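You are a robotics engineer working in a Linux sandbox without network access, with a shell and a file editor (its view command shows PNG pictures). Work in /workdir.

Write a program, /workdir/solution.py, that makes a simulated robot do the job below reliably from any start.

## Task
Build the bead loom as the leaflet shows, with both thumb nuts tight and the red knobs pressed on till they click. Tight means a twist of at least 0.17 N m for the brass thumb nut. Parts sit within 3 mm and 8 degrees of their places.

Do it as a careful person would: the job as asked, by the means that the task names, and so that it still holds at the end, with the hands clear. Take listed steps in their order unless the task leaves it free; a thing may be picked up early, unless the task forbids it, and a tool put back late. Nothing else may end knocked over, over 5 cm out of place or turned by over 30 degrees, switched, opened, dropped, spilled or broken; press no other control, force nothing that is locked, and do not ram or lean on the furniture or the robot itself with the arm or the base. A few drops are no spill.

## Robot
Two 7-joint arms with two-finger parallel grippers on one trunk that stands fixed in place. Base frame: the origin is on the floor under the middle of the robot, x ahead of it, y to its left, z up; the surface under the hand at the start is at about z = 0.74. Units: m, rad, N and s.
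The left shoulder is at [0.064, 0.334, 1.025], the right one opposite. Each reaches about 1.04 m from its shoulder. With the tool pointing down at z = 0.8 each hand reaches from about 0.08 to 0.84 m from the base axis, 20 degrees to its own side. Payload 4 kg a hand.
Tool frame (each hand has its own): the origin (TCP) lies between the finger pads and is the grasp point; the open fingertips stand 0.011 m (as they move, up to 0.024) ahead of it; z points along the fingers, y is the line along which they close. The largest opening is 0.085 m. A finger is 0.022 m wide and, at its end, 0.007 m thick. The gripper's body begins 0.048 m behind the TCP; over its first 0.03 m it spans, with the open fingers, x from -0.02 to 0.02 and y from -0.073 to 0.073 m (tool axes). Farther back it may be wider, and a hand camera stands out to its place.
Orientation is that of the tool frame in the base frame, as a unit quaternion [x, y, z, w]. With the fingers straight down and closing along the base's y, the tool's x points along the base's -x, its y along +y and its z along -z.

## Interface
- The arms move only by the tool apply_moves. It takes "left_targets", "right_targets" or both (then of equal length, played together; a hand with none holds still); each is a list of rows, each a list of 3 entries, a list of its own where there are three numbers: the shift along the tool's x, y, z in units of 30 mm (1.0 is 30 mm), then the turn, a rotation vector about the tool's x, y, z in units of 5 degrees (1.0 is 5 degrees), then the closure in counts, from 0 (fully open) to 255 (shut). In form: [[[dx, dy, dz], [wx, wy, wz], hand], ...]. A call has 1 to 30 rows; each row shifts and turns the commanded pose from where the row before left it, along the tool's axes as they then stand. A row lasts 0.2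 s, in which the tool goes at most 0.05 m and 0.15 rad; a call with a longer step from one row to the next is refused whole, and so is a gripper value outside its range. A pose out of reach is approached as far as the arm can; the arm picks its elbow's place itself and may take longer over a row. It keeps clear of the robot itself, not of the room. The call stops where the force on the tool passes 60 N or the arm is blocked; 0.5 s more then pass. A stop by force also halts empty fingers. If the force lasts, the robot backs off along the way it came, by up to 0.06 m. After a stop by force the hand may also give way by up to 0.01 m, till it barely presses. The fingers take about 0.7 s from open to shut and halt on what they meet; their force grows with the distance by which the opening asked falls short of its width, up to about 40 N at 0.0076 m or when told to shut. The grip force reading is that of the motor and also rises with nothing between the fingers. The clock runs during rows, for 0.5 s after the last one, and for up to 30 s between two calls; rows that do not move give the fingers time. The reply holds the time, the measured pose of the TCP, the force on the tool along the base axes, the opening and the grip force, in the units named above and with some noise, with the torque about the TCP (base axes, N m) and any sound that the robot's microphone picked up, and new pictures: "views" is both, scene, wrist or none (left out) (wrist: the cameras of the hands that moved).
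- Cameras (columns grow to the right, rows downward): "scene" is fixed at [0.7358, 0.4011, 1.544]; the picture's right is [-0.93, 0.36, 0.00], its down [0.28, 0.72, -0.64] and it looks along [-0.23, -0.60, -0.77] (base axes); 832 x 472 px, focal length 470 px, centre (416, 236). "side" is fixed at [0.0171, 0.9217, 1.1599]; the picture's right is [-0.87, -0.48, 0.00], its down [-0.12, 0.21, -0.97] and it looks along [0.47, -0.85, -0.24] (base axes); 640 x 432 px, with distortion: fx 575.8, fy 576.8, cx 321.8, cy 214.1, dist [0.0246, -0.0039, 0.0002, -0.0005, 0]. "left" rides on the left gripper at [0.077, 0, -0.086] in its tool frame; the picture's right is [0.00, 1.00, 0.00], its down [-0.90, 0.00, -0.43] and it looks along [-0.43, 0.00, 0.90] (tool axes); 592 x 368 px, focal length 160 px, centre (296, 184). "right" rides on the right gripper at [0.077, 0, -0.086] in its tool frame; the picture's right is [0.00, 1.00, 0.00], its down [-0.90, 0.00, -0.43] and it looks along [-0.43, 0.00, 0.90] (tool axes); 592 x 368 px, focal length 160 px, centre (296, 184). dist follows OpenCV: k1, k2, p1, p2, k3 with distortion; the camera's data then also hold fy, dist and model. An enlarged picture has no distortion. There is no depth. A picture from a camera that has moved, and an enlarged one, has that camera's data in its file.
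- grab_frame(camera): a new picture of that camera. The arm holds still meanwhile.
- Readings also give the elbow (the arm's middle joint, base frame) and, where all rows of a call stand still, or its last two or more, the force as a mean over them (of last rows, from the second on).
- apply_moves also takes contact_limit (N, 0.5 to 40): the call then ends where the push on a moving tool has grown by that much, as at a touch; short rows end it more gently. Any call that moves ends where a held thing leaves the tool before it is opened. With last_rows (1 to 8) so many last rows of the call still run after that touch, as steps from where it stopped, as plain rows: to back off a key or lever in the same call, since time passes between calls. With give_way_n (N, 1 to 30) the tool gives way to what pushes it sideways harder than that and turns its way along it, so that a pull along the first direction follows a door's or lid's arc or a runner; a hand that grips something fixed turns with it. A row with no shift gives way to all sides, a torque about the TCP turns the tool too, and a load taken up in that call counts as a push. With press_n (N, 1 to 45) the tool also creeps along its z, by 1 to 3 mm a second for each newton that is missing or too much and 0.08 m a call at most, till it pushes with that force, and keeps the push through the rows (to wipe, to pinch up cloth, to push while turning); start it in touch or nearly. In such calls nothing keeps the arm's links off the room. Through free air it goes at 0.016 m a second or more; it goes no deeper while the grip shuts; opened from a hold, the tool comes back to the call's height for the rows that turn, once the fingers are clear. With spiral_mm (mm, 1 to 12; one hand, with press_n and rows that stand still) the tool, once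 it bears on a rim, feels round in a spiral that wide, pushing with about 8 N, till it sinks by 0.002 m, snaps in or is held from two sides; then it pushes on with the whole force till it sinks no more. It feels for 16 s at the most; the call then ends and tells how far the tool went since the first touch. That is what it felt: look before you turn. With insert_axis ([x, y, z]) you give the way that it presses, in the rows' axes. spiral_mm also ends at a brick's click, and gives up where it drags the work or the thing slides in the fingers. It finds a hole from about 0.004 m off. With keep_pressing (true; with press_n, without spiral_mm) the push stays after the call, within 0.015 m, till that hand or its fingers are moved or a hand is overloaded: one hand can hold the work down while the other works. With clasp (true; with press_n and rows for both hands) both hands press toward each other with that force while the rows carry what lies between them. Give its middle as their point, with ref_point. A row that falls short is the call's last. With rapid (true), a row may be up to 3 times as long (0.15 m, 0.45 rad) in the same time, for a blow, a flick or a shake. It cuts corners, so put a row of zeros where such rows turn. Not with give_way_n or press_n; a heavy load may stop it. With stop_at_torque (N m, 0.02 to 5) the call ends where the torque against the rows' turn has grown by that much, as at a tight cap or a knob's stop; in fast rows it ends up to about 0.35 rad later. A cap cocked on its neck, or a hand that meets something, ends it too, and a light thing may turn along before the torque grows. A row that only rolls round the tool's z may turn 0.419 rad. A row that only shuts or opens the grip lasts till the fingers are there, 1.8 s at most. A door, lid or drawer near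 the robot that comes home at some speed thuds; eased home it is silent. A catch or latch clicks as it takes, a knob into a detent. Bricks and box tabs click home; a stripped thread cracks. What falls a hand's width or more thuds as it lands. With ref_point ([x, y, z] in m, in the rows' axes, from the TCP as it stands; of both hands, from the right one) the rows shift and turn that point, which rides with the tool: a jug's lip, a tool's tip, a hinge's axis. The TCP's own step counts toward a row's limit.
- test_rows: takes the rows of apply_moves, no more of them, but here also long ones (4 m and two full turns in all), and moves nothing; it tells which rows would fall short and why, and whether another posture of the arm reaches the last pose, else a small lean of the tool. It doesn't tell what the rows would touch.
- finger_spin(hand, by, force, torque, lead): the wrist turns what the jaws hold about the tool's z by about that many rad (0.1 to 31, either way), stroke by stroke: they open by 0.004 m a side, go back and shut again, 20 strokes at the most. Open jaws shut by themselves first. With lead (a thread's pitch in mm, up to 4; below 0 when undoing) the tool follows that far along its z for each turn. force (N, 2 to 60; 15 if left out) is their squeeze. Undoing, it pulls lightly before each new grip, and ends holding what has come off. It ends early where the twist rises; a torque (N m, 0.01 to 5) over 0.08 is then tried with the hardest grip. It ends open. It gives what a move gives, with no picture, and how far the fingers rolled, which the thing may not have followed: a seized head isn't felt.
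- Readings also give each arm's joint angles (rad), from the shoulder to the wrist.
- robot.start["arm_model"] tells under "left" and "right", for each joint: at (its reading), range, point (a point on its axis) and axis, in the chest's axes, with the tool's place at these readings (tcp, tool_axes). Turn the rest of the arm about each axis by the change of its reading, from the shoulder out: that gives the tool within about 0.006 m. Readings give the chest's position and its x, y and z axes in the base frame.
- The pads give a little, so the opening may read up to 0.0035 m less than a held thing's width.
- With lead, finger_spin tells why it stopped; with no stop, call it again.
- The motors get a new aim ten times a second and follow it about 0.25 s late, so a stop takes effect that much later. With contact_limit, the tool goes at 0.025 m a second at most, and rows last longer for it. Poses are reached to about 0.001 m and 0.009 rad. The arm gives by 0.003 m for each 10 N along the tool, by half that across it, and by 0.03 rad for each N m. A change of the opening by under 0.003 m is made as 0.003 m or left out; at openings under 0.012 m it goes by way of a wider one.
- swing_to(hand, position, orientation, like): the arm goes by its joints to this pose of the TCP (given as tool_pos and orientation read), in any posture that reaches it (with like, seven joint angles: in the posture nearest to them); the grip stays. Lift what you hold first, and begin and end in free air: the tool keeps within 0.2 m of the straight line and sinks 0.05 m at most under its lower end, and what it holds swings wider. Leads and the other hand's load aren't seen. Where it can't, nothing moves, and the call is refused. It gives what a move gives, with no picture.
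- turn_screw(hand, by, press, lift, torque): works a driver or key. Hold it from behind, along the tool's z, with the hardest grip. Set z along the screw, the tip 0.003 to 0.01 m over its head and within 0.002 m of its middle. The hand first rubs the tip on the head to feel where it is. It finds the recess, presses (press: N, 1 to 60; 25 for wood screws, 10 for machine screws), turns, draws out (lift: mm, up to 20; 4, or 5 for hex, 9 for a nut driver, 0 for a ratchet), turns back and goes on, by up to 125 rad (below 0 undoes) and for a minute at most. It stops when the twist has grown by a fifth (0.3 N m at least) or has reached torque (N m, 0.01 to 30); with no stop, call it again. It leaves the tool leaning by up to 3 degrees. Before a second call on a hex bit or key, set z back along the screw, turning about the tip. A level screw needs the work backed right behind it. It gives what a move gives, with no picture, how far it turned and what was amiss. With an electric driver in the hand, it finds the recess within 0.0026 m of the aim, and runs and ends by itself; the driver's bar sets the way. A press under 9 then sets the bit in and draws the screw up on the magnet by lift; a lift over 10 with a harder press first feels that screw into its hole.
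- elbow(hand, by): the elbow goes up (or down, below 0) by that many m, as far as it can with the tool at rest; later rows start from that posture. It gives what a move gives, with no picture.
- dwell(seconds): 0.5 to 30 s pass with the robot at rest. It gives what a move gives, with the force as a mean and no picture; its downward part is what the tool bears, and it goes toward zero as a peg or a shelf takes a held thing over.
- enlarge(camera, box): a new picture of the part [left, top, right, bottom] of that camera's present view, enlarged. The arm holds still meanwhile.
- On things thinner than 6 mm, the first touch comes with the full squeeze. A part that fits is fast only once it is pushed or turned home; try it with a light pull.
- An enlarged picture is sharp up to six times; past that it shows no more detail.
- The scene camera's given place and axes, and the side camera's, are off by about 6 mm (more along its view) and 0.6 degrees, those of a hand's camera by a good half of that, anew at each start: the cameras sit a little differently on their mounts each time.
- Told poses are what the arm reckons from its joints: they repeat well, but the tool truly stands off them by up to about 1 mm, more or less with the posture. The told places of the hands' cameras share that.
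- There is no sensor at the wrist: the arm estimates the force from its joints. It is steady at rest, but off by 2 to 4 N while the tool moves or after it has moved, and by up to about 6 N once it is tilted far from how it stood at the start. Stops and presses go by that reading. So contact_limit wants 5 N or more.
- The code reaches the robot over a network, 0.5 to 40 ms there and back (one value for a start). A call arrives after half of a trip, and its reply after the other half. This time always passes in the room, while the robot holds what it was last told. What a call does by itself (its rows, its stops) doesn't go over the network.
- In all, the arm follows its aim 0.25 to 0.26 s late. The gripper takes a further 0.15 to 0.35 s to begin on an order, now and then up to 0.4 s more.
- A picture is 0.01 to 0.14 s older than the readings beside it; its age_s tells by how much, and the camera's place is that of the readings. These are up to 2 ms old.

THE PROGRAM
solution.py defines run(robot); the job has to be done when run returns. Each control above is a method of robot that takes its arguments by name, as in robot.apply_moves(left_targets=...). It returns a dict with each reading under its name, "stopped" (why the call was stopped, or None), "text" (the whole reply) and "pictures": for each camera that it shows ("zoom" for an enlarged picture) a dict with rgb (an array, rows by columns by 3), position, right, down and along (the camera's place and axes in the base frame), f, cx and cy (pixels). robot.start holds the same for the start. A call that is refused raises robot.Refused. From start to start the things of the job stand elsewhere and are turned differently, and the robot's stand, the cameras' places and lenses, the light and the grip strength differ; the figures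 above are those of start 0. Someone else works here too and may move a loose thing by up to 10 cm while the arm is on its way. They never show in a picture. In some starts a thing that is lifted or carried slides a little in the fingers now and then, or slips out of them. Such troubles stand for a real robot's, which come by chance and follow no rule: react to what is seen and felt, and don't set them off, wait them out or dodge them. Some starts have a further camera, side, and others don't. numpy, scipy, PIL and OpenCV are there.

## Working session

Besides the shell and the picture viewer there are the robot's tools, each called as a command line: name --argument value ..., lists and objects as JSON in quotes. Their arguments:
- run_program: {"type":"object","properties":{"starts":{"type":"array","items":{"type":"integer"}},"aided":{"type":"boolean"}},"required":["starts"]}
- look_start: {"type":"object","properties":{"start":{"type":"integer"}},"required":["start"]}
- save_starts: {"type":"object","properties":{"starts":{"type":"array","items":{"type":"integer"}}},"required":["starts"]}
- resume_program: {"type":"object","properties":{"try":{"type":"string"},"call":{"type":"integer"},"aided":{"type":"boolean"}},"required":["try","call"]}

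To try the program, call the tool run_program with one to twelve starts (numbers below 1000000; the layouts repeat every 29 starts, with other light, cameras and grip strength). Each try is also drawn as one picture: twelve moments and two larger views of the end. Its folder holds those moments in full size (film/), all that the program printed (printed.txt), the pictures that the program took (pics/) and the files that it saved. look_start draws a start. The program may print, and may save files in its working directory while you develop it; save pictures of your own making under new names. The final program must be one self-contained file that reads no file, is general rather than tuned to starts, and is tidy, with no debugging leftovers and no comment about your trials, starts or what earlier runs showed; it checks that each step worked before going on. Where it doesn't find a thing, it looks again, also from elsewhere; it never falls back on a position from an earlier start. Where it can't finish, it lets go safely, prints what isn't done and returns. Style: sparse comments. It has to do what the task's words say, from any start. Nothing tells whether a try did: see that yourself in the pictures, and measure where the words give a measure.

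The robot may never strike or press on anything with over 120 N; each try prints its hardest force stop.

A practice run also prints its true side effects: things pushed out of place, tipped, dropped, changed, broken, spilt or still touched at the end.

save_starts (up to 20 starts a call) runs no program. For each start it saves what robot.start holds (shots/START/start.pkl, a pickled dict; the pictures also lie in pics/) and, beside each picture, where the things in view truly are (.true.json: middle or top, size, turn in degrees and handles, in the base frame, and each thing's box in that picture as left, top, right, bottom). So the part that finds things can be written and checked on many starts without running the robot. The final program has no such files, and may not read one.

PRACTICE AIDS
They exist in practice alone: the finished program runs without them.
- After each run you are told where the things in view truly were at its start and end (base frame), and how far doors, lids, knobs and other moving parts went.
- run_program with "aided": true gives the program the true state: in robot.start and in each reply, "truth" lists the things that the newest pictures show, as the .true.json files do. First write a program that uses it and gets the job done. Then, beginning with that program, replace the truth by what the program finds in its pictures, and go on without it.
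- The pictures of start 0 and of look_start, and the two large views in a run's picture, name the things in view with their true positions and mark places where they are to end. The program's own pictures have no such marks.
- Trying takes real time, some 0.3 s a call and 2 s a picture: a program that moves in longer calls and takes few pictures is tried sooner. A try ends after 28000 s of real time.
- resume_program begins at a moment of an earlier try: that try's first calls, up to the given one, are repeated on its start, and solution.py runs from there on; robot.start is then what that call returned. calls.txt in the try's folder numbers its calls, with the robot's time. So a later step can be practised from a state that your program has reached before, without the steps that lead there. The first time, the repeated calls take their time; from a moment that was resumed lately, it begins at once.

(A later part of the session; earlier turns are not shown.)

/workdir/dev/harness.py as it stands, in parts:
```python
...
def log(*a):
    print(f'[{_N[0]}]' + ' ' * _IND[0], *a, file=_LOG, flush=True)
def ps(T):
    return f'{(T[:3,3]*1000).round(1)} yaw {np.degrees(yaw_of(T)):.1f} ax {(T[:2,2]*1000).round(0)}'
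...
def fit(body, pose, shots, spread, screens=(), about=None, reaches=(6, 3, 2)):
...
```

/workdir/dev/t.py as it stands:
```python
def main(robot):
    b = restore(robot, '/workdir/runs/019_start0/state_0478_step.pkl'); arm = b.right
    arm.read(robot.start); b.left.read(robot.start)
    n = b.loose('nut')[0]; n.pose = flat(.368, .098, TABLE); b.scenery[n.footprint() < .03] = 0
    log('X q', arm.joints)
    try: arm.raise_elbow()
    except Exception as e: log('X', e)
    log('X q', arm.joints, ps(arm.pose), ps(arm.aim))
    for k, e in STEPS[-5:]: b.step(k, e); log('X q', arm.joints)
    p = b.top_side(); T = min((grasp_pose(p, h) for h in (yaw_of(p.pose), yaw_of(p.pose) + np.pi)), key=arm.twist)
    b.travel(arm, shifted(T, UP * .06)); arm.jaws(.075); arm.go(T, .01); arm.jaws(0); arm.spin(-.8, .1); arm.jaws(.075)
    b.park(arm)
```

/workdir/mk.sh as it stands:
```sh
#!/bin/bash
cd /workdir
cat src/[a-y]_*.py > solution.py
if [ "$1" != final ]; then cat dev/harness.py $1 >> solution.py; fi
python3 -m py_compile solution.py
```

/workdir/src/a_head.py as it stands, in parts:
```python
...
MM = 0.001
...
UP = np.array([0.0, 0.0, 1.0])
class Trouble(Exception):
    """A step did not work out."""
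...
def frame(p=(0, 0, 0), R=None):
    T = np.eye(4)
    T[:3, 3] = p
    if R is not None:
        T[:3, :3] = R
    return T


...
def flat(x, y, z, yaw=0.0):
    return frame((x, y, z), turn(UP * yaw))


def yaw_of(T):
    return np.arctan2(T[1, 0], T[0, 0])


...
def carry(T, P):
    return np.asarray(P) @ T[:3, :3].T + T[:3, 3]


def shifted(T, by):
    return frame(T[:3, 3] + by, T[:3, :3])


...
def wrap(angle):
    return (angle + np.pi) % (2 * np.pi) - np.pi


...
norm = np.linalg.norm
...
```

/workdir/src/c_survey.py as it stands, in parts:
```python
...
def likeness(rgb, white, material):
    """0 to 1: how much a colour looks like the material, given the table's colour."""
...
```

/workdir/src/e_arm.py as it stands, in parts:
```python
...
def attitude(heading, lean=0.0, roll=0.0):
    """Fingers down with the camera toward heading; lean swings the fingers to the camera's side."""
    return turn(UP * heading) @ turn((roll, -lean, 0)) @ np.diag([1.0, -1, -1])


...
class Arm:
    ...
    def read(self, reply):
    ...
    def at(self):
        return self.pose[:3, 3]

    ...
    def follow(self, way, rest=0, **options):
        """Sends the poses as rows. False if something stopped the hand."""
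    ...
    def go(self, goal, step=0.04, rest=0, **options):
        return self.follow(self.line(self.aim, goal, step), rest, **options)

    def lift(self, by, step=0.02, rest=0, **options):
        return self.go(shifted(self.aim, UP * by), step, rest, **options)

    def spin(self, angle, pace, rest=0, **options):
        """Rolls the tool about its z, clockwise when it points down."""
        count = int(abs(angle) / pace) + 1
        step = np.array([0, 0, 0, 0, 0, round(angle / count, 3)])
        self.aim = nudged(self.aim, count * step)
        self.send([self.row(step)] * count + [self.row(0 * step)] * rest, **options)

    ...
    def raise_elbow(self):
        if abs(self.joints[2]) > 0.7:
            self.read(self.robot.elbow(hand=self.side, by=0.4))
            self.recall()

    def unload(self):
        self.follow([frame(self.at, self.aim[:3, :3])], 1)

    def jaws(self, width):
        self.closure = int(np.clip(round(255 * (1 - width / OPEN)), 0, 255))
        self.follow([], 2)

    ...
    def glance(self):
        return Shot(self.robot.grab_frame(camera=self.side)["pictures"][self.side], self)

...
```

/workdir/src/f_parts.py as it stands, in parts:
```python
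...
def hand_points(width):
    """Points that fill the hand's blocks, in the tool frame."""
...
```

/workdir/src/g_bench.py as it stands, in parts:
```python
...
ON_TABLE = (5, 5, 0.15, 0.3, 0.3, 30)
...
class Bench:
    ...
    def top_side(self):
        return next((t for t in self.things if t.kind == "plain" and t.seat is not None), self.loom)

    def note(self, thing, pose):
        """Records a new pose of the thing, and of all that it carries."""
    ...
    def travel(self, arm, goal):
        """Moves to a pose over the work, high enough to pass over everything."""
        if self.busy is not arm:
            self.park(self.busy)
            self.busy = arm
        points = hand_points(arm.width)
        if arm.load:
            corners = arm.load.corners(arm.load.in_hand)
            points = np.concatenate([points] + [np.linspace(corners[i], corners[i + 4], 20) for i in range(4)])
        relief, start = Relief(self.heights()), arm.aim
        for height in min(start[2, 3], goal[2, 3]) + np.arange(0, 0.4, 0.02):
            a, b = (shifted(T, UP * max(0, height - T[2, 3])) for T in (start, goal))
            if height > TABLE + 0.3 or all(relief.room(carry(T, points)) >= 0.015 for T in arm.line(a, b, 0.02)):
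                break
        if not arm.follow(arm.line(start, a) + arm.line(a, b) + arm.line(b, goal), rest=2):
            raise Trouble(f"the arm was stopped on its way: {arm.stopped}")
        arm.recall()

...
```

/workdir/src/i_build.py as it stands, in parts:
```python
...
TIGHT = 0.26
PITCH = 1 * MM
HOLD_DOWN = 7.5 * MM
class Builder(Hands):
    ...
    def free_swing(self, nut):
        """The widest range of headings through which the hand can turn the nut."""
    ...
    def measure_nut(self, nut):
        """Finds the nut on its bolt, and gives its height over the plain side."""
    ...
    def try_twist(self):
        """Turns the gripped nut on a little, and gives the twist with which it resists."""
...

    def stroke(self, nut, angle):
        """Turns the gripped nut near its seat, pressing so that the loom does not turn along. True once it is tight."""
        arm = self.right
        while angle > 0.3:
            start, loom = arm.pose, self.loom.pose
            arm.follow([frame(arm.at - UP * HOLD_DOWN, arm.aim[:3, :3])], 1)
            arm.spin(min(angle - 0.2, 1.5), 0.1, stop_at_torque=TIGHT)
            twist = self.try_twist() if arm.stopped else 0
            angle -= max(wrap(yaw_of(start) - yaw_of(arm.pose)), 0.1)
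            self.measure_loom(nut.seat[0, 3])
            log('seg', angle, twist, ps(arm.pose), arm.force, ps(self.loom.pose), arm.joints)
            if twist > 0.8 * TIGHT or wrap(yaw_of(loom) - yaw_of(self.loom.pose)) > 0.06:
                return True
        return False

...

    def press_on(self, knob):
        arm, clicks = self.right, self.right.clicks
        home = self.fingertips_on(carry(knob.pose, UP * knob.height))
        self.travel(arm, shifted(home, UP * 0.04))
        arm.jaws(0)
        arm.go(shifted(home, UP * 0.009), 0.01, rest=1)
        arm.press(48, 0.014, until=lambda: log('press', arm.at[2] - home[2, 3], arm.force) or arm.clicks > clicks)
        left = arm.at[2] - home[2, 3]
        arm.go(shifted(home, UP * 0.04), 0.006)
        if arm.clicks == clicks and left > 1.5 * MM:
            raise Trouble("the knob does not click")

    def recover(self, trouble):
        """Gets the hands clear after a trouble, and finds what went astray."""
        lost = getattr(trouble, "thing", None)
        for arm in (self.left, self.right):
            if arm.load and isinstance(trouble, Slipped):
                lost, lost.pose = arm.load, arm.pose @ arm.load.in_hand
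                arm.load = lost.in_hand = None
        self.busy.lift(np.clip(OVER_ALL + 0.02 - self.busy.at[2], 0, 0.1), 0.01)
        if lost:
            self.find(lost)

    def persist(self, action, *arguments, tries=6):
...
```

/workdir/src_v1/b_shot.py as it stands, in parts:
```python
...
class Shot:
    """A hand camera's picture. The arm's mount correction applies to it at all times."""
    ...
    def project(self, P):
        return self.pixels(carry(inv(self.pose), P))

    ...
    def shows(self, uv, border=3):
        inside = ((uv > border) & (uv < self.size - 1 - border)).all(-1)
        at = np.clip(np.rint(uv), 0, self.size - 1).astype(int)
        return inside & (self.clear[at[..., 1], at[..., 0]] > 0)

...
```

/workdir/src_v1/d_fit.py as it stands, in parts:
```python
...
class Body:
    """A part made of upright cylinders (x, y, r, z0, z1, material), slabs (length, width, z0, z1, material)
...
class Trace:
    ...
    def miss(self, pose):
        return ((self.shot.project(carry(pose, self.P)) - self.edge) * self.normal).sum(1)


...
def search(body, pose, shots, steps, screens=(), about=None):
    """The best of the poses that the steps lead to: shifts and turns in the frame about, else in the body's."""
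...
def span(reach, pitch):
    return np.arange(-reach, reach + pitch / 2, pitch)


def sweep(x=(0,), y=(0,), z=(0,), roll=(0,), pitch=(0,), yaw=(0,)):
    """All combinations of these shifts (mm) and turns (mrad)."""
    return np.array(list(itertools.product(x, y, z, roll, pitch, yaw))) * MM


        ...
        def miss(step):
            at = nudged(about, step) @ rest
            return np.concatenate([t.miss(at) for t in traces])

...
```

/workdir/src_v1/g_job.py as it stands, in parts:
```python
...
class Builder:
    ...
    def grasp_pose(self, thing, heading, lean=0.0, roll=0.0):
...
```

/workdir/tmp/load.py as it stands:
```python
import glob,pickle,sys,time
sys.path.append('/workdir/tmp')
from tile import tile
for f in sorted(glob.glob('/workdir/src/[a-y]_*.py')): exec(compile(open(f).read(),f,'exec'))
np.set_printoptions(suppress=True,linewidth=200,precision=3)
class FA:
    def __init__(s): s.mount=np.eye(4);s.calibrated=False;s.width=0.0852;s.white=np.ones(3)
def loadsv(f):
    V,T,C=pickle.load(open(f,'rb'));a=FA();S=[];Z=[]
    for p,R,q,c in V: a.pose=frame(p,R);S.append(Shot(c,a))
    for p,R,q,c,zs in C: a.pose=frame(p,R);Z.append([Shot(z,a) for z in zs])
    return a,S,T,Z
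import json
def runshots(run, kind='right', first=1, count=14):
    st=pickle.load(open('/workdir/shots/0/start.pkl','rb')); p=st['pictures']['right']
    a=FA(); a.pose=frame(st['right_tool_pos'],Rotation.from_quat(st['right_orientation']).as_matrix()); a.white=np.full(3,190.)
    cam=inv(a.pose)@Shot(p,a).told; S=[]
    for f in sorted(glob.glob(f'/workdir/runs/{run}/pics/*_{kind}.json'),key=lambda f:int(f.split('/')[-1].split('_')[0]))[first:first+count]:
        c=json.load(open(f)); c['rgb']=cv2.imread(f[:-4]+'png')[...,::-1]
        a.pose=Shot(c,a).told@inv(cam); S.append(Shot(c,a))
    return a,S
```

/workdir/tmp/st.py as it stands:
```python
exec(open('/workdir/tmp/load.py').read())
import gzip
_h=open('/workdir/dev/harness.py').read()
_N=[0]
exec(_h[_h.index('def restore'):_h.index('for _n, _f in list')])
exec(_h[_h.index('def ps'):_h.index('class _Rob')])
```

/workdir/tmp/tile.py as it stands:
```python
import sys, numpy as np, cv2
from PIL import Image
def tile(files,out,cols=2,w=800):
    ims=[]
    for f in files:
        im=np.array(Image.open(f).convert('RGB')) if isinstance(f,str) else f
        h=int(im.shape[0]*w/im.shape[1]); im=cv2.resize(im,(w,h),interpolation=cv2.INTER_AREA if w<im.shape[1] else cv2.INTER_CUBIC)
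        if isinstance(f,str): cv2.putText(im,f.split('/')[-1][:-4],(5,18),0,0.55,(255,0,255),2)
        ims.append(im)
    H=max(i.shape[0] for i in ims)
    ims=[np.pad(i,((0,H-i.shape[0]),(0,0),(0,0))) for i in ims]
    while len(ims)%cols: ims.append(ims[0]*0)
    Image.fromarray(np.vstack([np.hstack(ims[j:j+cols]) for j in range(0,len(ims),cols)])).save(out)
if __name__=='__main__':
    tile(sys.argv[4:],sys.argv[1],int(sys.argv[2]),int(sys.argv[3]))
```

```bash
cd /workdir && grep " X \|twist\|seg\|stroke [0-9-]\|  > \|fit plain\|!!!" runs/021_start0/log.txt | cut -c1-210 | head -50
```

```text
[478] X q [-0.408, 1.079, -1.689, 1.899, 1.073, 1.522, 0.459]
[479]   > elbow {'hand': 'right', 'by': 0.4} ['right hand out of reach, approached as far as the arm can: row 1'] t 710.1 [0.4107, -0.1751, 0.9084] F [0.3, -0.7, 2.0] T [0.16, 0.05, 0.04] w 0.0353
[479] X q [0.038, 0.396, -0.504, 1.913, 0.25, 0.892, 1.299] [ 410.7 -175.1  908.4] yaw 112.6 ax [ 4. -5.] [ 410.8 -175.5  908.2] yaw 112.6 ax [ 2. -1.]
[496]     fit plain #4 share 0.68 n 355 [ 450.3 -179.   831.4] yaw -23.2 ax [-0.  0.] d [ 0.1  -0.31 -0.17] [-0. -0. -4.]
[516]     fit plain #10 share 0.82 n 177 [ 451.3 -178.4  831.6] yaw -23.1 ax [ 0. -0.] d [ 0.67  0.21 -0.03] [-0.  0.  1.]
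[521]   stroke 0.005508935251614999 [ 483.1 -205.6  874.6] yaw -118.2 ax [4. 0.] [-1.7 -3.   8.3] [0.953, 0.705, 1.065, 1.815, -0.71, 1.056, -1.679]
[528]   stroke 0.004760907019083092 [ 482.9 -204.7  873.7] yaw -118.3 ax [4. 5.] [-1.  -0.9  7.4] [0.953, 0.707, 1.063, 1.817, -0.716, 1.054, -1.677]
[534]     fit plain #12 share 0.84 n 168 [ 453.8 -178.3  831.5] yaw -23.5 ax [ 0. -0.] d [ 0.01 -0.05 -0.05] [-0.  0.  3.]
[539]   stroke 0.003868070678718083 [ 485.2 -204.7  872.9] yaw -118.2 ax [ 4. -2.] [-1.3 -0.6  7.6] [0.918, 0.684, 0.995, 1.805, -0.667, 1.028, -1.723]
[546]   stroke 0.003120042446186176 [ 485.6 -204.6  871.9] yaw -118.0 ax [4. 0.] [-0.8 -0.9  7.4] [0.96, 0.728, 1.084, 1.806, -0.735, 1.07, -1.658]
[552]     fit plain #14 share 0.82 n 169 [ 456.3 -178.6  831.6] yaw -24.0 ax [ 0. -0.] d [0.23 0.32 0.01] [0. 0. 2.]
[557]   stroke 0.0023731912366294905 [ 488.4 -204.1  871. ] yaw -117.9 ax [4. 5.] [-0.3  2.3  7. ] [0.935, 0.716, 1.044, 1.799, -0.716, 1.054, -1.676]
[566]     fit plain #16 share 0.61 n 294 [ 458.8 -180.1  831.4] yaw -24.1 ax [ 0. -0.] d [ 0.61 -0.29 -0.23] [ 0.  0. -2.]
[566]    seg 3.197239618250422 0 [ 489.  -204.3  871.3] yaw 65.4 ax [3. 2.] [-1.1 -2.6 16.3] [ 458.8 -180.1  739.6] yaw -24.1 ax [0. 0.] [-0.363, 0.815, -1.093, 1.747, 0.812, 1.101, 0.14]
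[570]     fit plain #17 share 0.69 n 133 [ 458.2 -179.1  831.5] yaw -24.0 ax [ 0. -0.] d [-0.19 -0.09 -0.07] [0. 0. 1.]
[570]    seg 1.6914693555678246 0 [ 489.6 -205.7  870.8] yaw -20.9 ax [ 3. -5.] [-4.4 -3.7 17.1] [ 458.2 -179.1  739.6] yaw -24.0 ax [0. 0.] [-0.18, 0.646, -0.712, 1.749, 0.515, 0.941, -1.11]
[574]     fit plain #18 share 0.79 n 218 [ 460.3 -178.3  831.1] yaw -24.0 ax [0. 0.] d [ 0.85  0.12 -0.49] [-0. -0.  0.]
[574]    seg 0.21104876792139482 0 [ 489.4 -206.2  870.4] yaw -105.7 ax [ 2. -3.] [-5.4 -0.7 15.8] [ 460.3 -178.3  739.6] yaw -24.0 ax [0. 0.] [0.066, 0.553, -0.314, 1.761, 0.22, 0.859, -2.327]
[574]   stroke 0.0016251630040975836 [ 489.4 -206.2  870.4] yaw -105.7 ax [ 2. -3.] [-5.4 -0.7 15.8] [0.066, 0.553, -0.314, 1.761, 0.22, 0.859, -2.327]
[580]     fit plain #19 share 0.82 n 173 [ 460.5 -179.2  831.6] yaw -24.0 ax [ 0. -0.] d [ 0.56 -0.01 -0.02] [ 0.  0. -0.]
[587]     fit plain #21 share 0.61 n 302 [ 461.9 -178.1  831.5] yaw -23.2 ax [-0.  0.] d [ 0.07 -0.37 -0.06] [ 0. -0.  4.]
[587]    seg 3.19530372597339 0 [ 491.7 -204.6  870.2] yaw 65.4 ax [5. 3.] [-3.7  0.3 17.9] [ 461.9 -178.1  739.6] yaw -23.2 ax [0. 0.] [-0.398, 0.887, -1.197, 1.738, 0.899, 1.173, 0.073]
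[591]     fit plain #22 share 0.74 n 136 [ 462.1 -177.6  831.5] yaw -23.2 ax [ 0. -0.] d [-0.1  -0.16 -0.1 ] [0. 0. 1.]
[591]    seg 1.6875512545099811 0 [ 491.7 -202.7  869.6] yaw -21.0 ax [3. 4.] [-5.6  0.1 18.5] [ 462.1 -177.6  739.6] yaw -23.2 ax [0. 0.] [-0.241, 0.695, -0.827, 1.742, 0.602, 0.974, -1.187]
[595]     fit plain #23 share 0.77 n 240 [ 463.2 -176.7  831.1] yaw -23.2 ax [0. 0.] d [ 0.71  0.52 -0.48] [-0.  0. -1.]
[595]    seg 0.20913798412878126 0 [ 493.5 -201.5  869.1] yaw -105.7 ax [9. 4.] [-0.2  0.2 15. ] [ 463.2 -176.7  739.6] yaw -23.2 ax [0. 0.] [-0.012, 0.583, -0.44, 1.751, 0.309, 0.869, -2.409]
[595]   stroke 0.0009607036056755724 [ 493.5 -201.5  869.1] yaw -105.7 ax [9. 4.] [-0.2  0.2 15. ] [-0.012, 0.583, -0.44, 1.751, 0.309, 0.869, -2.409]
[604]     fit plain #24 share 0.60 n 298 [ 464.7 -177.4  831.3] yaw -22.6 ax [ 0. -0.] d [ 0.19 -0.44 -0.33] [0. 0. 1.]
[604]    seg 3.1944702399572584 0 [ 495.2 -202.3  870. ] yaw 65.3 ax [-2. -1.] [-4.7 -2.8 15.9] [ 464.7 -177.4  739.6] yaw -22.6 ax [0. 0.] [-0.421, 1.002, -1.347, 1.716, 1.018, 1.307, -0.017]
[608]     fit plain #25 share 0.66 n 145 [ 466.1 -176.   831.6] yaw -22.5 ax [ 0. -0.] d [-0.06 -0.43 -0.03] [0. 0. 2.]
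[608]    seg 1.6937750466133288 0 [ 496.1 -200.6  869.3] yaw -20.7 ax [8. 1.] [-0.2 -0.2 15.3] [ 466.1 -176.   739.6] yaw -22.5 ax [0. 0.] [-0.337, 0.81, -1.054, 1.726, 0.794, 1.087, -1.344]
[612]     fit plain #26 share 0.74 n 239 [ 467.1 -175.   831. ] yaw -22.5 ax [0. 0.] d [ 0.61  0.52 -0.64] [-0.  0. -1.]
[612]    seg 0.18825538712175494 0 [ 497.7 -200.3  868.6] yaw -107.0 ax [ 6. -1.] [-3.7 -1.  16.6] [ 467.1 -175.   739.6] yaw -22.5 ax [0. 0.] [-0.147, 0.653, -0.672, 1.724, 0.492, 0.935, -2.59]
[612]   stroke 0.00021267537314366544 [ 497.7 -200.3  868.6] yaw -107.0 ax [ 6. -1.] [-3.7 -1.  16.6] [-0.147, 0.653, -0.672, 1.724, 0.492, 0.935, -2.59]
[618]     fit plain #27 share 0.84 n 172 [ 467.2 -176.1  831.5] yaw -22.5 ax [ 0. -0.] d [ 0.53 -0.2  -0.12] [0. 0. 1.]
[625]     fit plain #29 share 0.35 n 335 [ 472.9 -170.2  831.5] yaw -25.4 ax [0. 0.] d [-0.12 -0.26 -0.1 ] [-0.  0. -1.]
[625]     !!! Lost the plain side is not where it was
[634]     fit plain #30 share 0.25 n 1025 [ 313.4 -118.5  832.1] yaw 109.0 ax [ 0. -0.] d [-0.03 -0.38  0.08] [-0. -0. -6.]
[634]     fit plain #31 share 0.27 n 940 [ 310.2 -109.3  832. ] yaw -71.1 ax [-0.  0.] d [0.3  0.69 0.04] [ 0. -0.  7.]
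[634]     fit plain #32 share 0.21 n 1192 [ 357.2 -218.4  832. ] yaw 113.7 ax [ 0. -0.] d [-0.58  0.26 -0.04] [ 0. -0. -4.]
[634]     fit plain #33 share 0.21 n 963 [ 346.4 -205.9  832.1] yaw -65.9 ax [ 0. -0.] d [ 0.81 -0.36  0.07] [0. 0. 4.]
[634]     fit plain #34 share 0.18 n 1246 [ 382.8 -286.3  832. ] yaw 108.9 ax [0. 0.] d [-0.08  0.33  0.05] [ 0. -0.  7.]
[634]     fit plain #35 share 0.19 n 1069 [ 373.8 -275.5  832. ] yaw -68.1 ax [ 0. -0.] d [-0.19 -0.83 -0.04] [0. 0. 0.]
[671]     fit plain #36 share 0.23 n 1105 [ 576.4 -752.8  832. ] yaw 43.0 ax [-0. -0.] d [ 0.34 -0.31  0.03] [-0. -0.  4.]
[671]     fit plain #37 share 0.19 n 1360 [ 577.2 -767.8  832. ] yaw -136.4 ax [-0. -0.] d [ 0.42 -0.23 -0.02] [-0.  0. -1.]
[671]     fit plain #38 share 0.18 n 1484 [ 637.4 -785.8  832. ] yaw 46.1 ax [-0. -0.] d [-0.45  0.28 -0.02] [ 0. -0.  4.]
[671]     fit plain #39 share 0.19 n 1480 [ 638.5 -787.6  832. ] yaw -135.1 ax [ 0. -0.] d [ 0.06 -0.25  0.02] [-0. -0. -3.]
[679]     fit plain #40 share 0.19 n 1292 [ 410.5 -624.6  832.1] yaw 38.3 ax [-0. -0.] d [ 0.3  -0.56  0.06] [-0. -0. -0.]
[679]     fit plain #41 share 0.19 n 1241 [ 418.6 -619.3  832.1] yaw -146.8 ax [0. 0.] d [ 0.06 -0.02  0.08] [ 0. -0.  2.]
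[679]     fit plain #42 share 0.20 n 1194 [ 278.9 -705.9  832.1] yaw 33.5 ax [0. 0.] d [-0.43 -0.18  0.11] [-0.  0.  7.]
```

```bash
cd /workdir && python3 tmp/tile.py tmp/o.png 2 560 runs/021_start0/dbg_024* runs/021_start0/dbg_029*; sed -n '/^\[61[3-9]/,/^\[626/p' runs/021_start0/log.txt | cut -c1-200 | head -20; sed -n 612,628p runs/021_start0/calls.txt
```

```text
[616]   measure_nut nut[ 498. -201.  844.]
[616]    measure_loom 0.038
[618]     fit plain #27 share 0.84 n 172 [ 467.2 -176.1  831.5] yaw -22.5 ax [ 0. -0.] d [ 0.53 -0.2  -0.12] [0. 0. 1.]
[619]    fit nut #28 share 0.84 n 85 [ 498.4 -201.6  843. ] yaw -2.5 ax [-0.  0.] d [-0.32  0.12  0.41] [-0. -0.  0.]
[619]    -> -0.0005924
[621]   stroke nut[ 498. -202.  843.] 4.7
[623]    measure_loom 0.038
[625]     fit plain #29 share 0.35 n 335 [ 472.9 -170.2  831.5] yaw -25.4 ax [0. 0.] d [-0.12 -0.26 -0.1 ] [-0.  0. -1.]
[625]     !!! Lost the plain side is not where it was
[625]  recover the plain side is not where it
[626]   find plain[ 467. -176.  832.]
612 904.6 s enlarge
613 905.9 s apply_moves
614 907.2 s apply_moves
615 911.8 s apply_moves
616 913.3 s apply_moves
617 913.3 s enlarge
618 913.4 s enlarge
619 913.7 s enlarge
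620 915.5 s apply_moves
621 916.8 s apply_moves
622 917.8 s apply_moves
623 921.9 s apply_moves
624 921.9 s enlarge
625 922.0 s enlarge
626 923.9 s apply_moves
627 926.9 s apply_moves
628 926.9 s enlarge
```

View /workdir/tmp/o.png

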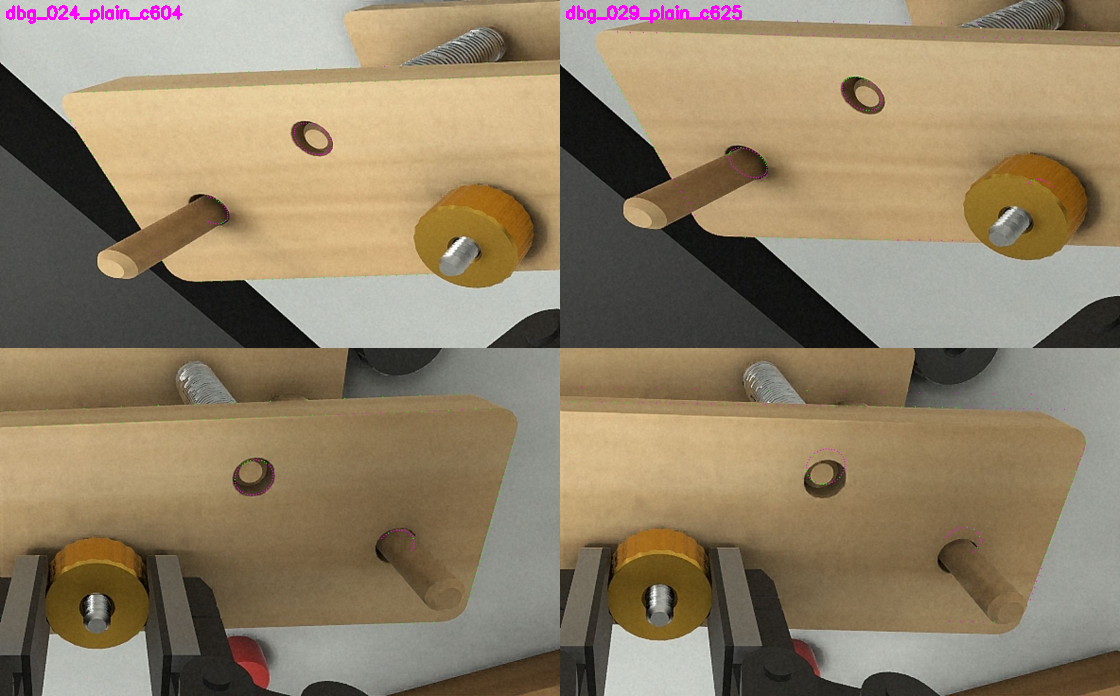

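```bash
cd /workdir
python3 - <<'E'
p='src/i_build.py'; s=open(p).read()
a=s.index('    def stroke('); b=s.index('    def press_on(')
s=s[:a]+'''    def turned_along(self, nut):
        """How far the loom has turned with the nut since it was last seen."""
        board, shots = self.top_side(), [self.right.glance()]
        before, screens = board.pose, self.screens(board)
        pose = search(board.body, before, shots, sweep(span(2, 1), span(2, 1), yaw=np.arange(-1600, 60, 12)),
                      screens, nut.pose)
        self.note(board, fit(board.body, pose, shots, ON_TABLE, screens, nut.pose, (3, 2))[0])
        return wrap(yaw_of(before) - yaw_of(board.pose))

    def stroke(self, nut, angle):
        """Turns the gripped nut near its seat, pressing so that the loom stays put. True once it is tight."""
        arm, axis = self.right, self.right.aim[:2, 3]
        while angle > 0.3:
            start = arm.pose
            arm.follow([frame((*axis, arm.at[2] - HOLD_DOWN), attitude(yaw_of(start)))], 1)
            arm.spin(min(angle - 0.2, 1.5), 0.1, stop_at_torque=TIGHT)
            felt = arm.stopped
            dragged = self.turned_along(nut) > 0.04
            twist = self.try_twist() if felt or dragged else 0
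            log('seg', angle, twist, ps(arm.pose), arm.force, ps(self.loom.pose), arm.joints)
            if twist > (0.6 if dragged else 0.85) * TIGHT:
                return True
            angle -= max(wrap(yaw_of(start) - yaw_of(arm.pose)), 0.1)
        return False

    def tighten(self, nut):
        arm, (last, first) = self.right, self.free_swing(nut)
        nut.pose = shifted(self.loom.pose @ nut.seat, UP * 0.007)
        self.travel(arm, shifted(grasp_pose(nut, first), UP * 0.025))
        arm.jaws(nut.width + 0.01)
        gap, advance, tight = self.measure_nut(nut), PITCH * (first - last) / (2 * np.pi), False
        grip = grasp_pose(nut, first)
        for count in range(1, int(0.012 / advance)):
            drift = grasp_pose(nut, first)[:3, 3] - grip[:3, 3]
            grip = shifted(grip, drift if norm(drift[:2]) > 2.5 * MM else UP * drift[2])
            arm.go(shifted(grip, UP * MM), 0.006, rest=1)
            arm.jaws(0)
            if abs(arm.width - nut.width) > 0.004:
                raise Trouble("the thumb nut is not on its bolt")
            if gap - advance > 0.7 * MM:
                arm.lift(-HOLD_DOWN / 2, 0.003)
                arm.spin(first - last, 0.3)
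            else:
                tight = self.stroke(nut, first - last)
            log('stroke', gap, ps(arm.pose), arm.force, arm.joints)
            arm.unload()
            arm.jaws(nut.width + 0.01)
            arm.spin(0.1 - (first + 0.1 - yaw_of(arm.aim)) % (2 * np.pi), 0.41)
            gap, nut.pose = gap - advance, shifted(nut.pose, -UP * np.clip(gap, 0, advance))
            if tight or count % 3 == 0:
                arm.lift(0.025, 0.01, rest=2)
                gap = self.measure_nut(nut)
            if tight and gap < 1.2 * MM:
                return
        raise Trouble("the thumb nut does not get tight")

'''+s[b:]
s=s.replace('''                arm.load = lost.in_hand = None
''','''                arm.load = lost.in_hand = None
            elif not arm.load and arm.closure == 255 and arm.width > 0.005:
                arm.unload()
                arm.jaws(arm.width + 0.01)
''')
open(p,'w').write(s)
p='src/g_bench.py'; s=open(p).read()
s=s.replace('''        points = hand_points(arm.width)
        if arm.load:''','''        arm.raise_elbow()
        points = hand_points(arm.width)
        if arm.load:''')
open(p,'w').write(s)
p='src/e_arm.py'; s=open(p).read()
s=s.replace('abs(self.joints[2]) > 0.7','abs(self.joints[2]) > 1')
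open(p,'w').write(s)
E
sed -i '/p = b.top_side/d;/b.travel(arm, shifted(T/d' dev/t.py; ./mk.sh dev/t.py
```

```text
(no output)
```

resume_program --try "019_start0" --call 478 --aided true

```text
start 0: the program ran to its end; ended at 1114 s after 268 calls; force stops 0; side effects: none; picture: runs/022_start0/film.png
truly, at the start (base frame, m): bolted loom side middle [0.448, -0.181, 0.801], turned -22.0 degrees; plain loom side middle [0.693, -0.151, 0.746], turned -87.0 degrees; oak spacer tube middle [0.607, -0.013, 0.8], turned -80.0 degrees; spring comb middle [0.55, -0.023, 0.8], turned -80.0 degrees; warp roller middle [0.493, -0.033, 0.812], turned -80.0 degrees; black ratchet disc middle [0.685, 0.111, 0.744], turned -73.0 degrees; oak spacer tube middle [0.632, -0.416, 0.8], turned -94.0 degrees; spring comb middle [0.574, -0.412, 0.8], turned -94.0 degrees; warp roller middle [0.516, -0.408, 0.812], turned -94.0 degrees; black ratchet disc middle [0.615, -0.209, 0.744], turned -19.0 degrees; brass thumb nut middle [0.368, 0.098, 0.745], turned 139.0 degrees; red roller knob middle [0.809, 0.093, 0.75], turned 109.0 degrees; brass thumb nut middle [0.615, -0.34, 0.745], turned 101.0 degrees; red roller knob middle [0.509, -0.332, 0.75], turned -153.0 degrees; oak parts rack middle [0.55, -0.023, 0.758], turned -80.0 degrees; gold barrel bead middle [0.554, -0.536, 0.749], turned -110.0 degrees
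truly, at the end (base frame, m): bolted loom side middle [0.45, -0.177, 0.801], turned -22.0 degrees; plain loom side middle [0.45, -0.177, 0.838], turned -22.0 degrees; oak spacer tube middle [0.41, -0.173, 0.792], turned -81.0 degrees; spring comb middle [0.523, -0.191, 0.792], turned -85.0 degrees; warp roller middle [0.549, -0.222, 0.804], turned -152.0 degrees; black ratchet disc middle [0.347, -0.14, 0.848], turned -64.0 degrees; oak spacer tube middle [0.481, -0.202, 0.792], turned -94.0 degrees; spring comb middle [0.386, -0.136, 0.792], turned -125.0 degrees; warp roller middle [0.347, -0.141, 0.804], turned -81.0 degrees; black ratchet disc middle [0.549, -0.222, 0.848], turned -73.0 degrees; brass thumb nut middle [0.48, -0.202, 0.849], turned 119.0 degrees; red roller knob middle [0.809, 0.093, 0.75], turned 109.0 degrees; brass thumb nut middle [0.41, -0.174, 0.849], turned 71.0 degrees; red roller knob middle [0.347, -0.141, 0.865], turned -56.0 degrees; oak parts rack middle [0.55, -0.023, 0.758], turned -80.0 degrees; white pot lid middle [0.397, 0.445, 0.745], turned -90.0 degrees
^^^^^^^^^^^^^^^^^^^^^^^^^^^^^
  File "solution.py", line 1451, in persist
    raise Trouble(str(trouble))
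<run_path>.Trouble: the knob does not click

real 719 s; ['720:press_on:the knob does not click', '733:press_on:the knob does not click', '746:press_on:the knob does not click', '746:step:the knob does not click']
```

```bash
cd /workdir && grep "twist \|seg" runs/022_start0/log.txt | cut -c1-150; sed -n '/step disc -1/,$p' runs/022_start0/log.txt | grep "step\|fit [dkx]\|press\|  > \|pick\|miss" | cut -c1-190 | head -64
```

```text
[575]    seg 4.699999999999993 0 [ 481.1 -204.   870.8] yaw 66.0 ax [ 1. -4.] [-1.5 -2.2 16.4] [ 450.8 -178.9  739.6] yaw -23.3 ax [0. 0.] [-0.346, 0.
[578]    seg 3.2034268673190596 0 [ 481.2 -203.8  870.2] yaw -19.8 ax [ 2. -0.] [-2.1 -2.6 15.1] [ 450.8 -177.8  739.6] yaw -23.5 ax [0. 0.] [-0.155, 
[581]    seg 1.7055145936863925 0 [ 481.4 -203.8  869.8] yaw -105.7 ax [4. 1.] [-2.  -1.3 15.9] [ 451.5 -177.7  739.6] yaw -23.4 ax [0. 0.] [0.101, 0.
[589]    seg 4.699999999999993 0 [ 481.  -204.1  869.8] yaw 65.4 ax [ 3. -5.] [-1.2 -1.2 15.5] [ 450.9 -179.   739.6] yaw -23.3 ax [0. 0.] [-0.431, 0.
[592]    seg 3.199166322000476 0 [ 481.2 -203.7  869.2] yaw -20.3 ax [ 6. -1.] [-2.2 -2.6 17.4] [ 450.8 -178.   739.6] yaw -23.5 ax [0. 0.] [-0.34, 0.
[595]    seg 1.7035980955405368 0 [ 481.6 -203.6  868.7] yaw -106.4 ax [ 6. -1.] [-1.2  0.  16.2] [ 451.5 -177.8  739.6] yaw -23.3 ax [0. 0.] [-0.129,
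[611]     twist [np.float64(0.12)] [np.float64(0.32), np.float64(0.37), np.float64(0.28), np.float64(0.45), np.float64(0.53)] 0.33 [ 482.1 -202.6  868
[611]    seg 4.699999999999993 0.265 [ 482.1 -202.6  868. ] yaw 100.6 ax [5. 3.] [ 0.3 -0.6  2.3] [ 451.5 -179.5  739.6] yaw -21.3 ax [0. 0.] [-0.447,
[618] step disc -1
[618]    pick right disc[680. 108. 740.] (3.48,0.6981,0.25,0,0.014)
[619]       > elbow {'hand': 'right', 'by': 0.4} ['right hand out of reach, approached as far as the arm can: row 1'] t 931.3 [0.4822, -0.2027, 0.8931] F [0.7, 1.4, 1.8] T [-0.23, 0.08, 0.17
[622]      fit disc #24 share 0.85 n 88 [684.9 111.5 739.9] yaw 4.9 ax [0. 0.] d [-0.49  0.01 -0.07] [-0.  0. 86.]
[625]      fit disc #25 share 0.74 n 92 [684.4 111.3 739.8] yaw 9.6 ax [0. 0.] d [-0.3   0.04 -0.09] [-0. -0. 81.]
[627]      miss [[-0.27, -0.33, -0.18]] rot [-5.  0. -0.] F [ 0.5  0.5 -0.2]
[631]     fit disc #26 share 0.84 n 67 [ 317.7 -178.7  894.1] yaw 18.0 ax [ 1. -0.] d [-0.02  0.01 -0.1 ] [ 0.  0. -0.]
[631]     fit disc #27 share 0.79 n 68 [ 317.5 -178.9  893.7] yaw 18.0 ax [38. 42.] d [-0.21 -0.12 -0.73] [ 2. -3.  0.]
[635]     fit x #29 share 0.74 n 19 [ 349.1 -140.9  739.6] yaw -22.3 ax [-0. -0.] d [-0.28 -0.27  0.  ] [ 0. -0. -0.]
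[637]     fit disc #30 share 0.84 n 67 [ 349.  -140.6  891. ] yaw 18.0 ax [ 1. -0.] d [ 0.14 -0.07 -0.02] [-0.  0. -0.]
[637]     fit disc #31 share 0.87 n 67 [ 348.7 -140.9  891.1] yaw 17.8 ax [103. 115.] d [0.21 0.13 1.48] [ 2. -5.  1.]
[642]     miss [[0.04, 0.4, -0.41]] rot [-0. -1. -5.] F [ 1.  -1.   0.7]
[645]      > apply_moves {'press_n': 10, 'spiral_mm': 3} ['the right tool went since the first touch: [-0.0045, -0.0017, -0.0227]', 'stopped in row 3 (right hand): it sank and bears again, o
[649]     fit disc #32 share 0.82 n 68 [ 346.4 -141.   842.2] yaw 17.5 ax [-1.  2.] d [ 0.   -0.05 -0.08] [-0. -0.  0.]
[649]     fit disc #33 share 0.81 n 72 [ 344.5 -143.   837.2] yaw 17.1 ax [-117. -126.] d [-0.54 -0.26 -0.61] [-4.  6. -0.]
[652] step disc 1
[652]    pick right disc[ 612. -213.  740.] (4.679,0.1745,-0.25,0,0.014)
[655]      fit disc #34 share 0.93 n 92 [ 614.1 -208.9  740. ] yaw 2.4 ax [0. 0.] d [-0.28  0.27 -0.03] [-0.  0. 41.]
[658]      fit disc #35 share 0.73 n 98 [ 613.8 -209.2  739.9] yaw 2.6 ax [0. 0.] d [-0.14 -0.01 -0.11] [-0.  0.  5.]
[660]      miss [[-0.07, -0.3, 0.04]] rot [-4.  4.  1.] F [ 0.9 -1.3  3.5]
[664]     fit disc #36 share 0.95 n 66 [ 516.8 -190.7  894.7] yaw -52.4 ax [3. 2.] d [ 0.22  0.01 -0.02] [-1.  0. -2.]
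[664]     fit disc #37 share 0.93 n 68 [ 516.1 -189.9  893.7] yaw -52.4 ax [ 21. -16.] d [1.62 0.19 1.67] [  2. -14.  -0.]
[668]     fit x #39 share 0.74 n 103 [ 547.5 -221.3  739.6] yaw -22.5 ax [-0. -0.] d [ 0.15 -0.    0.  ] [ 0.  0. -0.]
[670]     fit disc #40 share 0.91 n 66 [ 547.8 -220.8  890.6] yaw -52.4 ax [-2. -1.] d [-0.02  0.07 -0.  ] [-1.  0. -2.]
[672]     miss [[-0.17, -0.2, -0.13]] rot [-1.  2. -1.] F [ 1.1 -0.2  2.1]
[678]     fit disc #41 share 0.84 n 66 [ 547.9 -221.6  844. ] yaw -52.6 ax [-1. -1.] d [ 0.16 -0.02 -0.03] [-1.  0. -2.]
[678]     fit disc #42 share 0.88 n 67 [ 547.  -220.7  842.9] yaw -52.7 ax [ 22. -23.] d [1.69 0.23 1.62] [  3. -27.  -1.]
[681] step knob -1
[681]    pick right knob[ 507. -335.  740.] (3.413,4.189,0,0,0.014)
[684]      fit knob #43 share 0.80 n 88 [ 509.1 -332.5  740. ] yaw 3.8 ax [-0. -0.] d [ 0.38 -0.1  -0.04] [ 0. -0. 67.]
[687]      fit knob #44 share 0.36 n 96 [ 509.1 -332.6  739.8] yaw 1.0 ax [-0. -0.] d [-0.46  0.13 -0.12] [  0.   0. -49.]
[689]      miss [[0.12, -0.58, 0.19]] rot [-3.  1. -0.] F [2.4 0.  0.4]
[693]     fit knob #45 share 0.56 n 57 [ 299.2 -119.4  894.5] yaw 97.5 ax [-2.  3.] d [ 0.06  0.26 -0.01] [ 0.  0. -0.]
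[693]     fit knob #46 share 0.91 n 57 [ 298.1 -118.8  892.3] yaw 97.5 ax [16. -6.] d [ 0.2   0.17 -0.29] [ 0. -0. -0.]
[697]     fit x #48 share 0.55 n 85 [ 345.6 -140.6  739.6] yaw -22.4 ax [ 0. -0.] d [ 0.23  0.1  -0.  ] [ 0.  0. -0.]
[699]     fit knob #49 share 0.88 n 57 [ 346.9 -140.6  889.9] yaw 97.5 ax [-3.  0.] d [ 0.16 -0.02 -0.23] [-0. -0. -0.]
[699]     fit knob #50 share 0.93 n 57 [ 346.4 -140.4  889.6] yaw 97.4 ax [ 38. -18.] d [-0.19 -0.36  0.63] [-13.   7.  -0.]
[700]     miss [[-0.19, -0.02, 0.39]] rot [0. 3. 2.] F [0.5 0.6 1.4]
[705]     fit knob #51 share 0.89 n 57 [ 345.9 -139.2  853.2] yaw 97.5 ax [-1. -0.] d [0.11 0.08 0.02] [-0. -0. -0.]
[705]     fit knob #52 share 0.88 n 56 [ 345.7 -139.2  853.5] yaw 97.5 ax [ 40. -18.] d [-0.03  0.03  0.06] [-13.   8.   0.]
[708]  press_on knob[ 347. -141.  853.]
[711]   press 0.008396514485292106 [1.  0.1 2.4]
[712]   press 0.005096514485292136 [ 0.5 -0.8  2.8]
[713]   press 0.0031965144852921235 [ 0.1 -0.6  7.6]
[714]   press 0.0027965144852921675 [-0.2 -1.3 16.2]
[715]     > apply_moves {} ['heard: snap'] t 1067.5 [0.3479, -0.1396, 0.8981] F [-0.8, -3.2, 24.1] T [0.01, 0.34, 0.05] w 0.0
[715]   press 0.0017965144852921666 [-0.8 -3.2 24.1]
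[716]   press 0.0017965144852921666 [-2.2 -4.4 33.8]
[717]   press 0.0016965144852921776 [-2.7 -4.8 42.7]
[718]   press 0.0016965144852921776 [-3.3 -5.2 47.7]
[721]  press_on knob[ 347. -141.  853.]
[724]   press 0.008196514485292128 [0.5 0.2 2.4]
[725]   press 0.004996514485292147 [-0.2  0.6  1.6]
[726]   press 0.0021965144852921226 [ 0.2 -0.1  4.2]
[727]   press 0.0020965144852921336 [-0.6 -2.1 13.1]
[728]   press 0.0017965144852921666 [-0.5 -2.5 22.5]
[729]   press 0.0017965144852921666 [-1.9 -3.2 32.1]
[730]   press 0.0017965144852921666 [-3.1 -5.5 41.6]
[731]   press 0.0015965144852921886 [-3.9 -4.7 48.2]
[734]  press_on knob[ 347. -141.  853.]
[737]   press 0.008796514485292173 [ 0.3 -0.1  2.2]
[738]   press 0.004996514485292147 [ 0.7 -0.4  1.6]
[739]   press 0.0020965144852921336 [ 0.4 -1.3  3.8]
[740]   press 0.0019965144852921446 [-0.2 -2.4 13.3]
```

```bash
cd /workdir
cd runs/022_start0 && python3 ../../tmp/tile.py ../../tmp/o.png 3 500 dbg_025* dbg_029* dbg_039* dbg_044* dbg_048* dbg_051*
```

```text
(no output)
```

View /workdir/tmp/o.png

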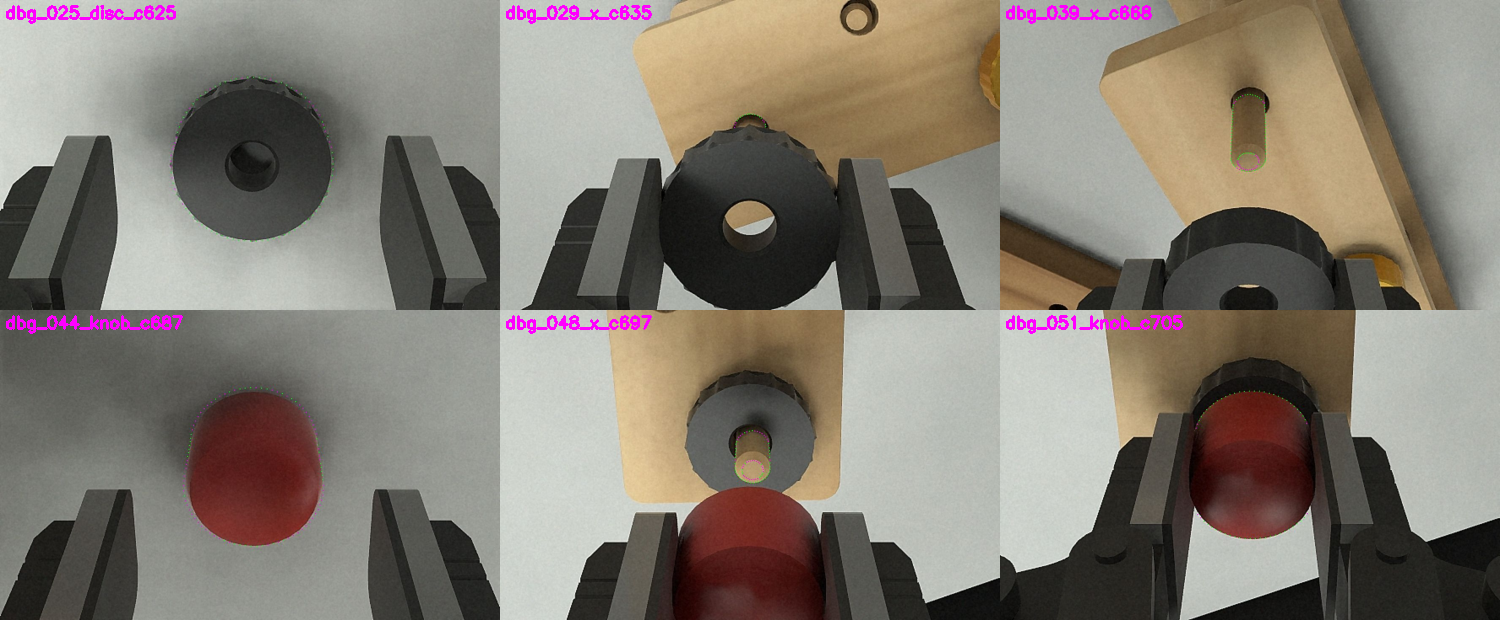

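```bash
cd /workdir && cat >> tmp/load.py <<'E'
def fitshots(rec):
    S=[]
    for d in rec['shots']:
        a=FA(); a.mount,a.white,a.width,a.pose,a.calibrated=d['mount'],d['white'],d['width'],d['tool'],True
        T=d['told']; S.append(Shot(dict(rgb=cv2.imdecode(d['jpg'],1),f=d['f'],cx=d['centre'][0]+.5,cy=d['centre'][1]+.5,position=T[:3,3],right=T[:3,0],down=T[:3,1],along=T[:3,2]),a))
    return S
E
cat > tmp/t1.py <<'E'
exec(open('/workdir/tmp/st.py').read())
F=pickle.load(open('/workdir/runs/022_start0/fits.pkl','rb'))
recs=[F[43],F[44],F[45]]
SS=[fitshots(r) for r in recs]
res=[]
for r,z0,z1,r2,z2 in itertools.product((12.7,12.85,13),(0.3,0.7,1.2,1.8),(15.5,16,16.5,17,17.5),(9,11.5,12.2),(18.5,)):
    B=Body([(0,0,r,z0,z1,'red')]+([(0,0,r2,z2-.1,z2,'red')] if r2>10 else [])); o=[]
    if r2>10: continue
    for rec,S in zip(recs,SS):
        p,sh,tr=fit(B,rec['pose'],S,(1,1,.05,.1,.1,.1)); m=np.concatenate([t.miss(p) for t in tr]); o.append((np.minimum(abs(m),2).mean(),sh,*(p[:2,3]*1000).round(1)))
    res.append((sum(x[0] for x in o),r,z0,z1,r2,np.round(o,2).tolist()))
for x in sorted(res)[:5]: print(x)
E
python3 tmp/t1.py
```

```text
(np.float64(1.8719529105551782), 12.85, 1.8, 15.5, 9, [[0.52, 0.89, 509.2, -332.2], [0.81, 0.53, 509.2, -332.3], [0.53, 0.65, 299.9, -119.7]])
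(np.float64(1.924632747915657), 12.7, 0.7, 17, 9, [[0.65, 0.8, 509.0, -332.3], [0.68, 0.77, 509.3, -332.1], [0.6, 0.8, 299.5, -119.4]])
(np.float64(1.9250292854210658), 12.7, 1.2, 17.5, 9, [[0.72, 0.78, 509.0, -332.5], [0.79, 0.76, 509.2, -332.3], [0.42, 0.96, 299.8, -119.6]])
(np.float64(1.9662115032978182), 12.7, 1.2, 15.5, 9, [[0.64, 0.87, 509.1, -332.0], [0.72, 0.66, 509.2, -332.2], [0.6, 0.72, 299.8, -119.6]])
(np.float64(1.987644726564111), 12.7, 0.3, 17, 9, [[0.73, 0.78, 509.1, -332.3], [0.81, 0.69, 509.3, -332.0], [0.45, 0.93, 299.4, -119.4]])
```

```bash
cd /workdir && cat > tmp/t1.py <<'E'
exec(open('/workdir/tmp/st.py').read())
F=pickle.load(open('/workdir/runs/022_start0/fits.pkl','rb'))
# carve the profile r(z) from silhouettes
ims=[]
for i,P in ((43,flat(.5091,-.3323,.7398)),(44,flat(.5092,-.3323,.7398)),(45,None)):
    s=fitshots(F[i])[0]
    if P is None: P=F[i]['start']
    m=likeness(s.rgb,s.arm.white,'red'); 
    zs=np.arange(0,21,1.)*MM; rs=np.arange(8,14,.05)*MM; an=np.radians(np.arange(0,360,10))
    out=[]
    for z in zs:
        Q=np.stack([rs[:,None]*np.cos(an),rs[:,None]*np.sin(an),z+0*rs[:,None]*an],-1); uv=s.project(carry(P,Q))
        v=ndimage.map_coordinates(cv2.GaussianBlur(m,(0,0),.7),[uv[...,1],uv[...,0]],order=1); v[~s.shows(uv)]=1
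        ok=(v<.5).sum(1)<3; out.append(rs[ok].max()*1000 if ok.any() else 0)
    print(np.round(out,1))
    ims.append(cv2.resize(s.rgb.astype(np.uint8)[...,::-1],None,fx=2,fy=2)[100:700,330:860])
cv2.imwrite('tmp/o.png',np.hstack(ims))
E
python3 tmp/t1.py
```

```text
[11.9 12.1 12.3 12.5 12.7 12.7 12.7 12.8 12.9 12.9 12.9 12.9 12.9 12.8 12.7 12.7 12.7 12.5 12.3 12.  11.7]
[12.1 12.3 12.6 12.7 12.7 12.8 12.8 12.9 12.9 12.8 12.8 12.8 12.8 12.8 12.8 12.6 12.5 12.4 12.1 11.6 11. ]
[12.3 12.8 13.1 13.5 13.6 14.  14.  14.  14.  14.  14.  14.  14.  14.  14.  14.  13.4 12.8 12.1 11.3 10.5]
```

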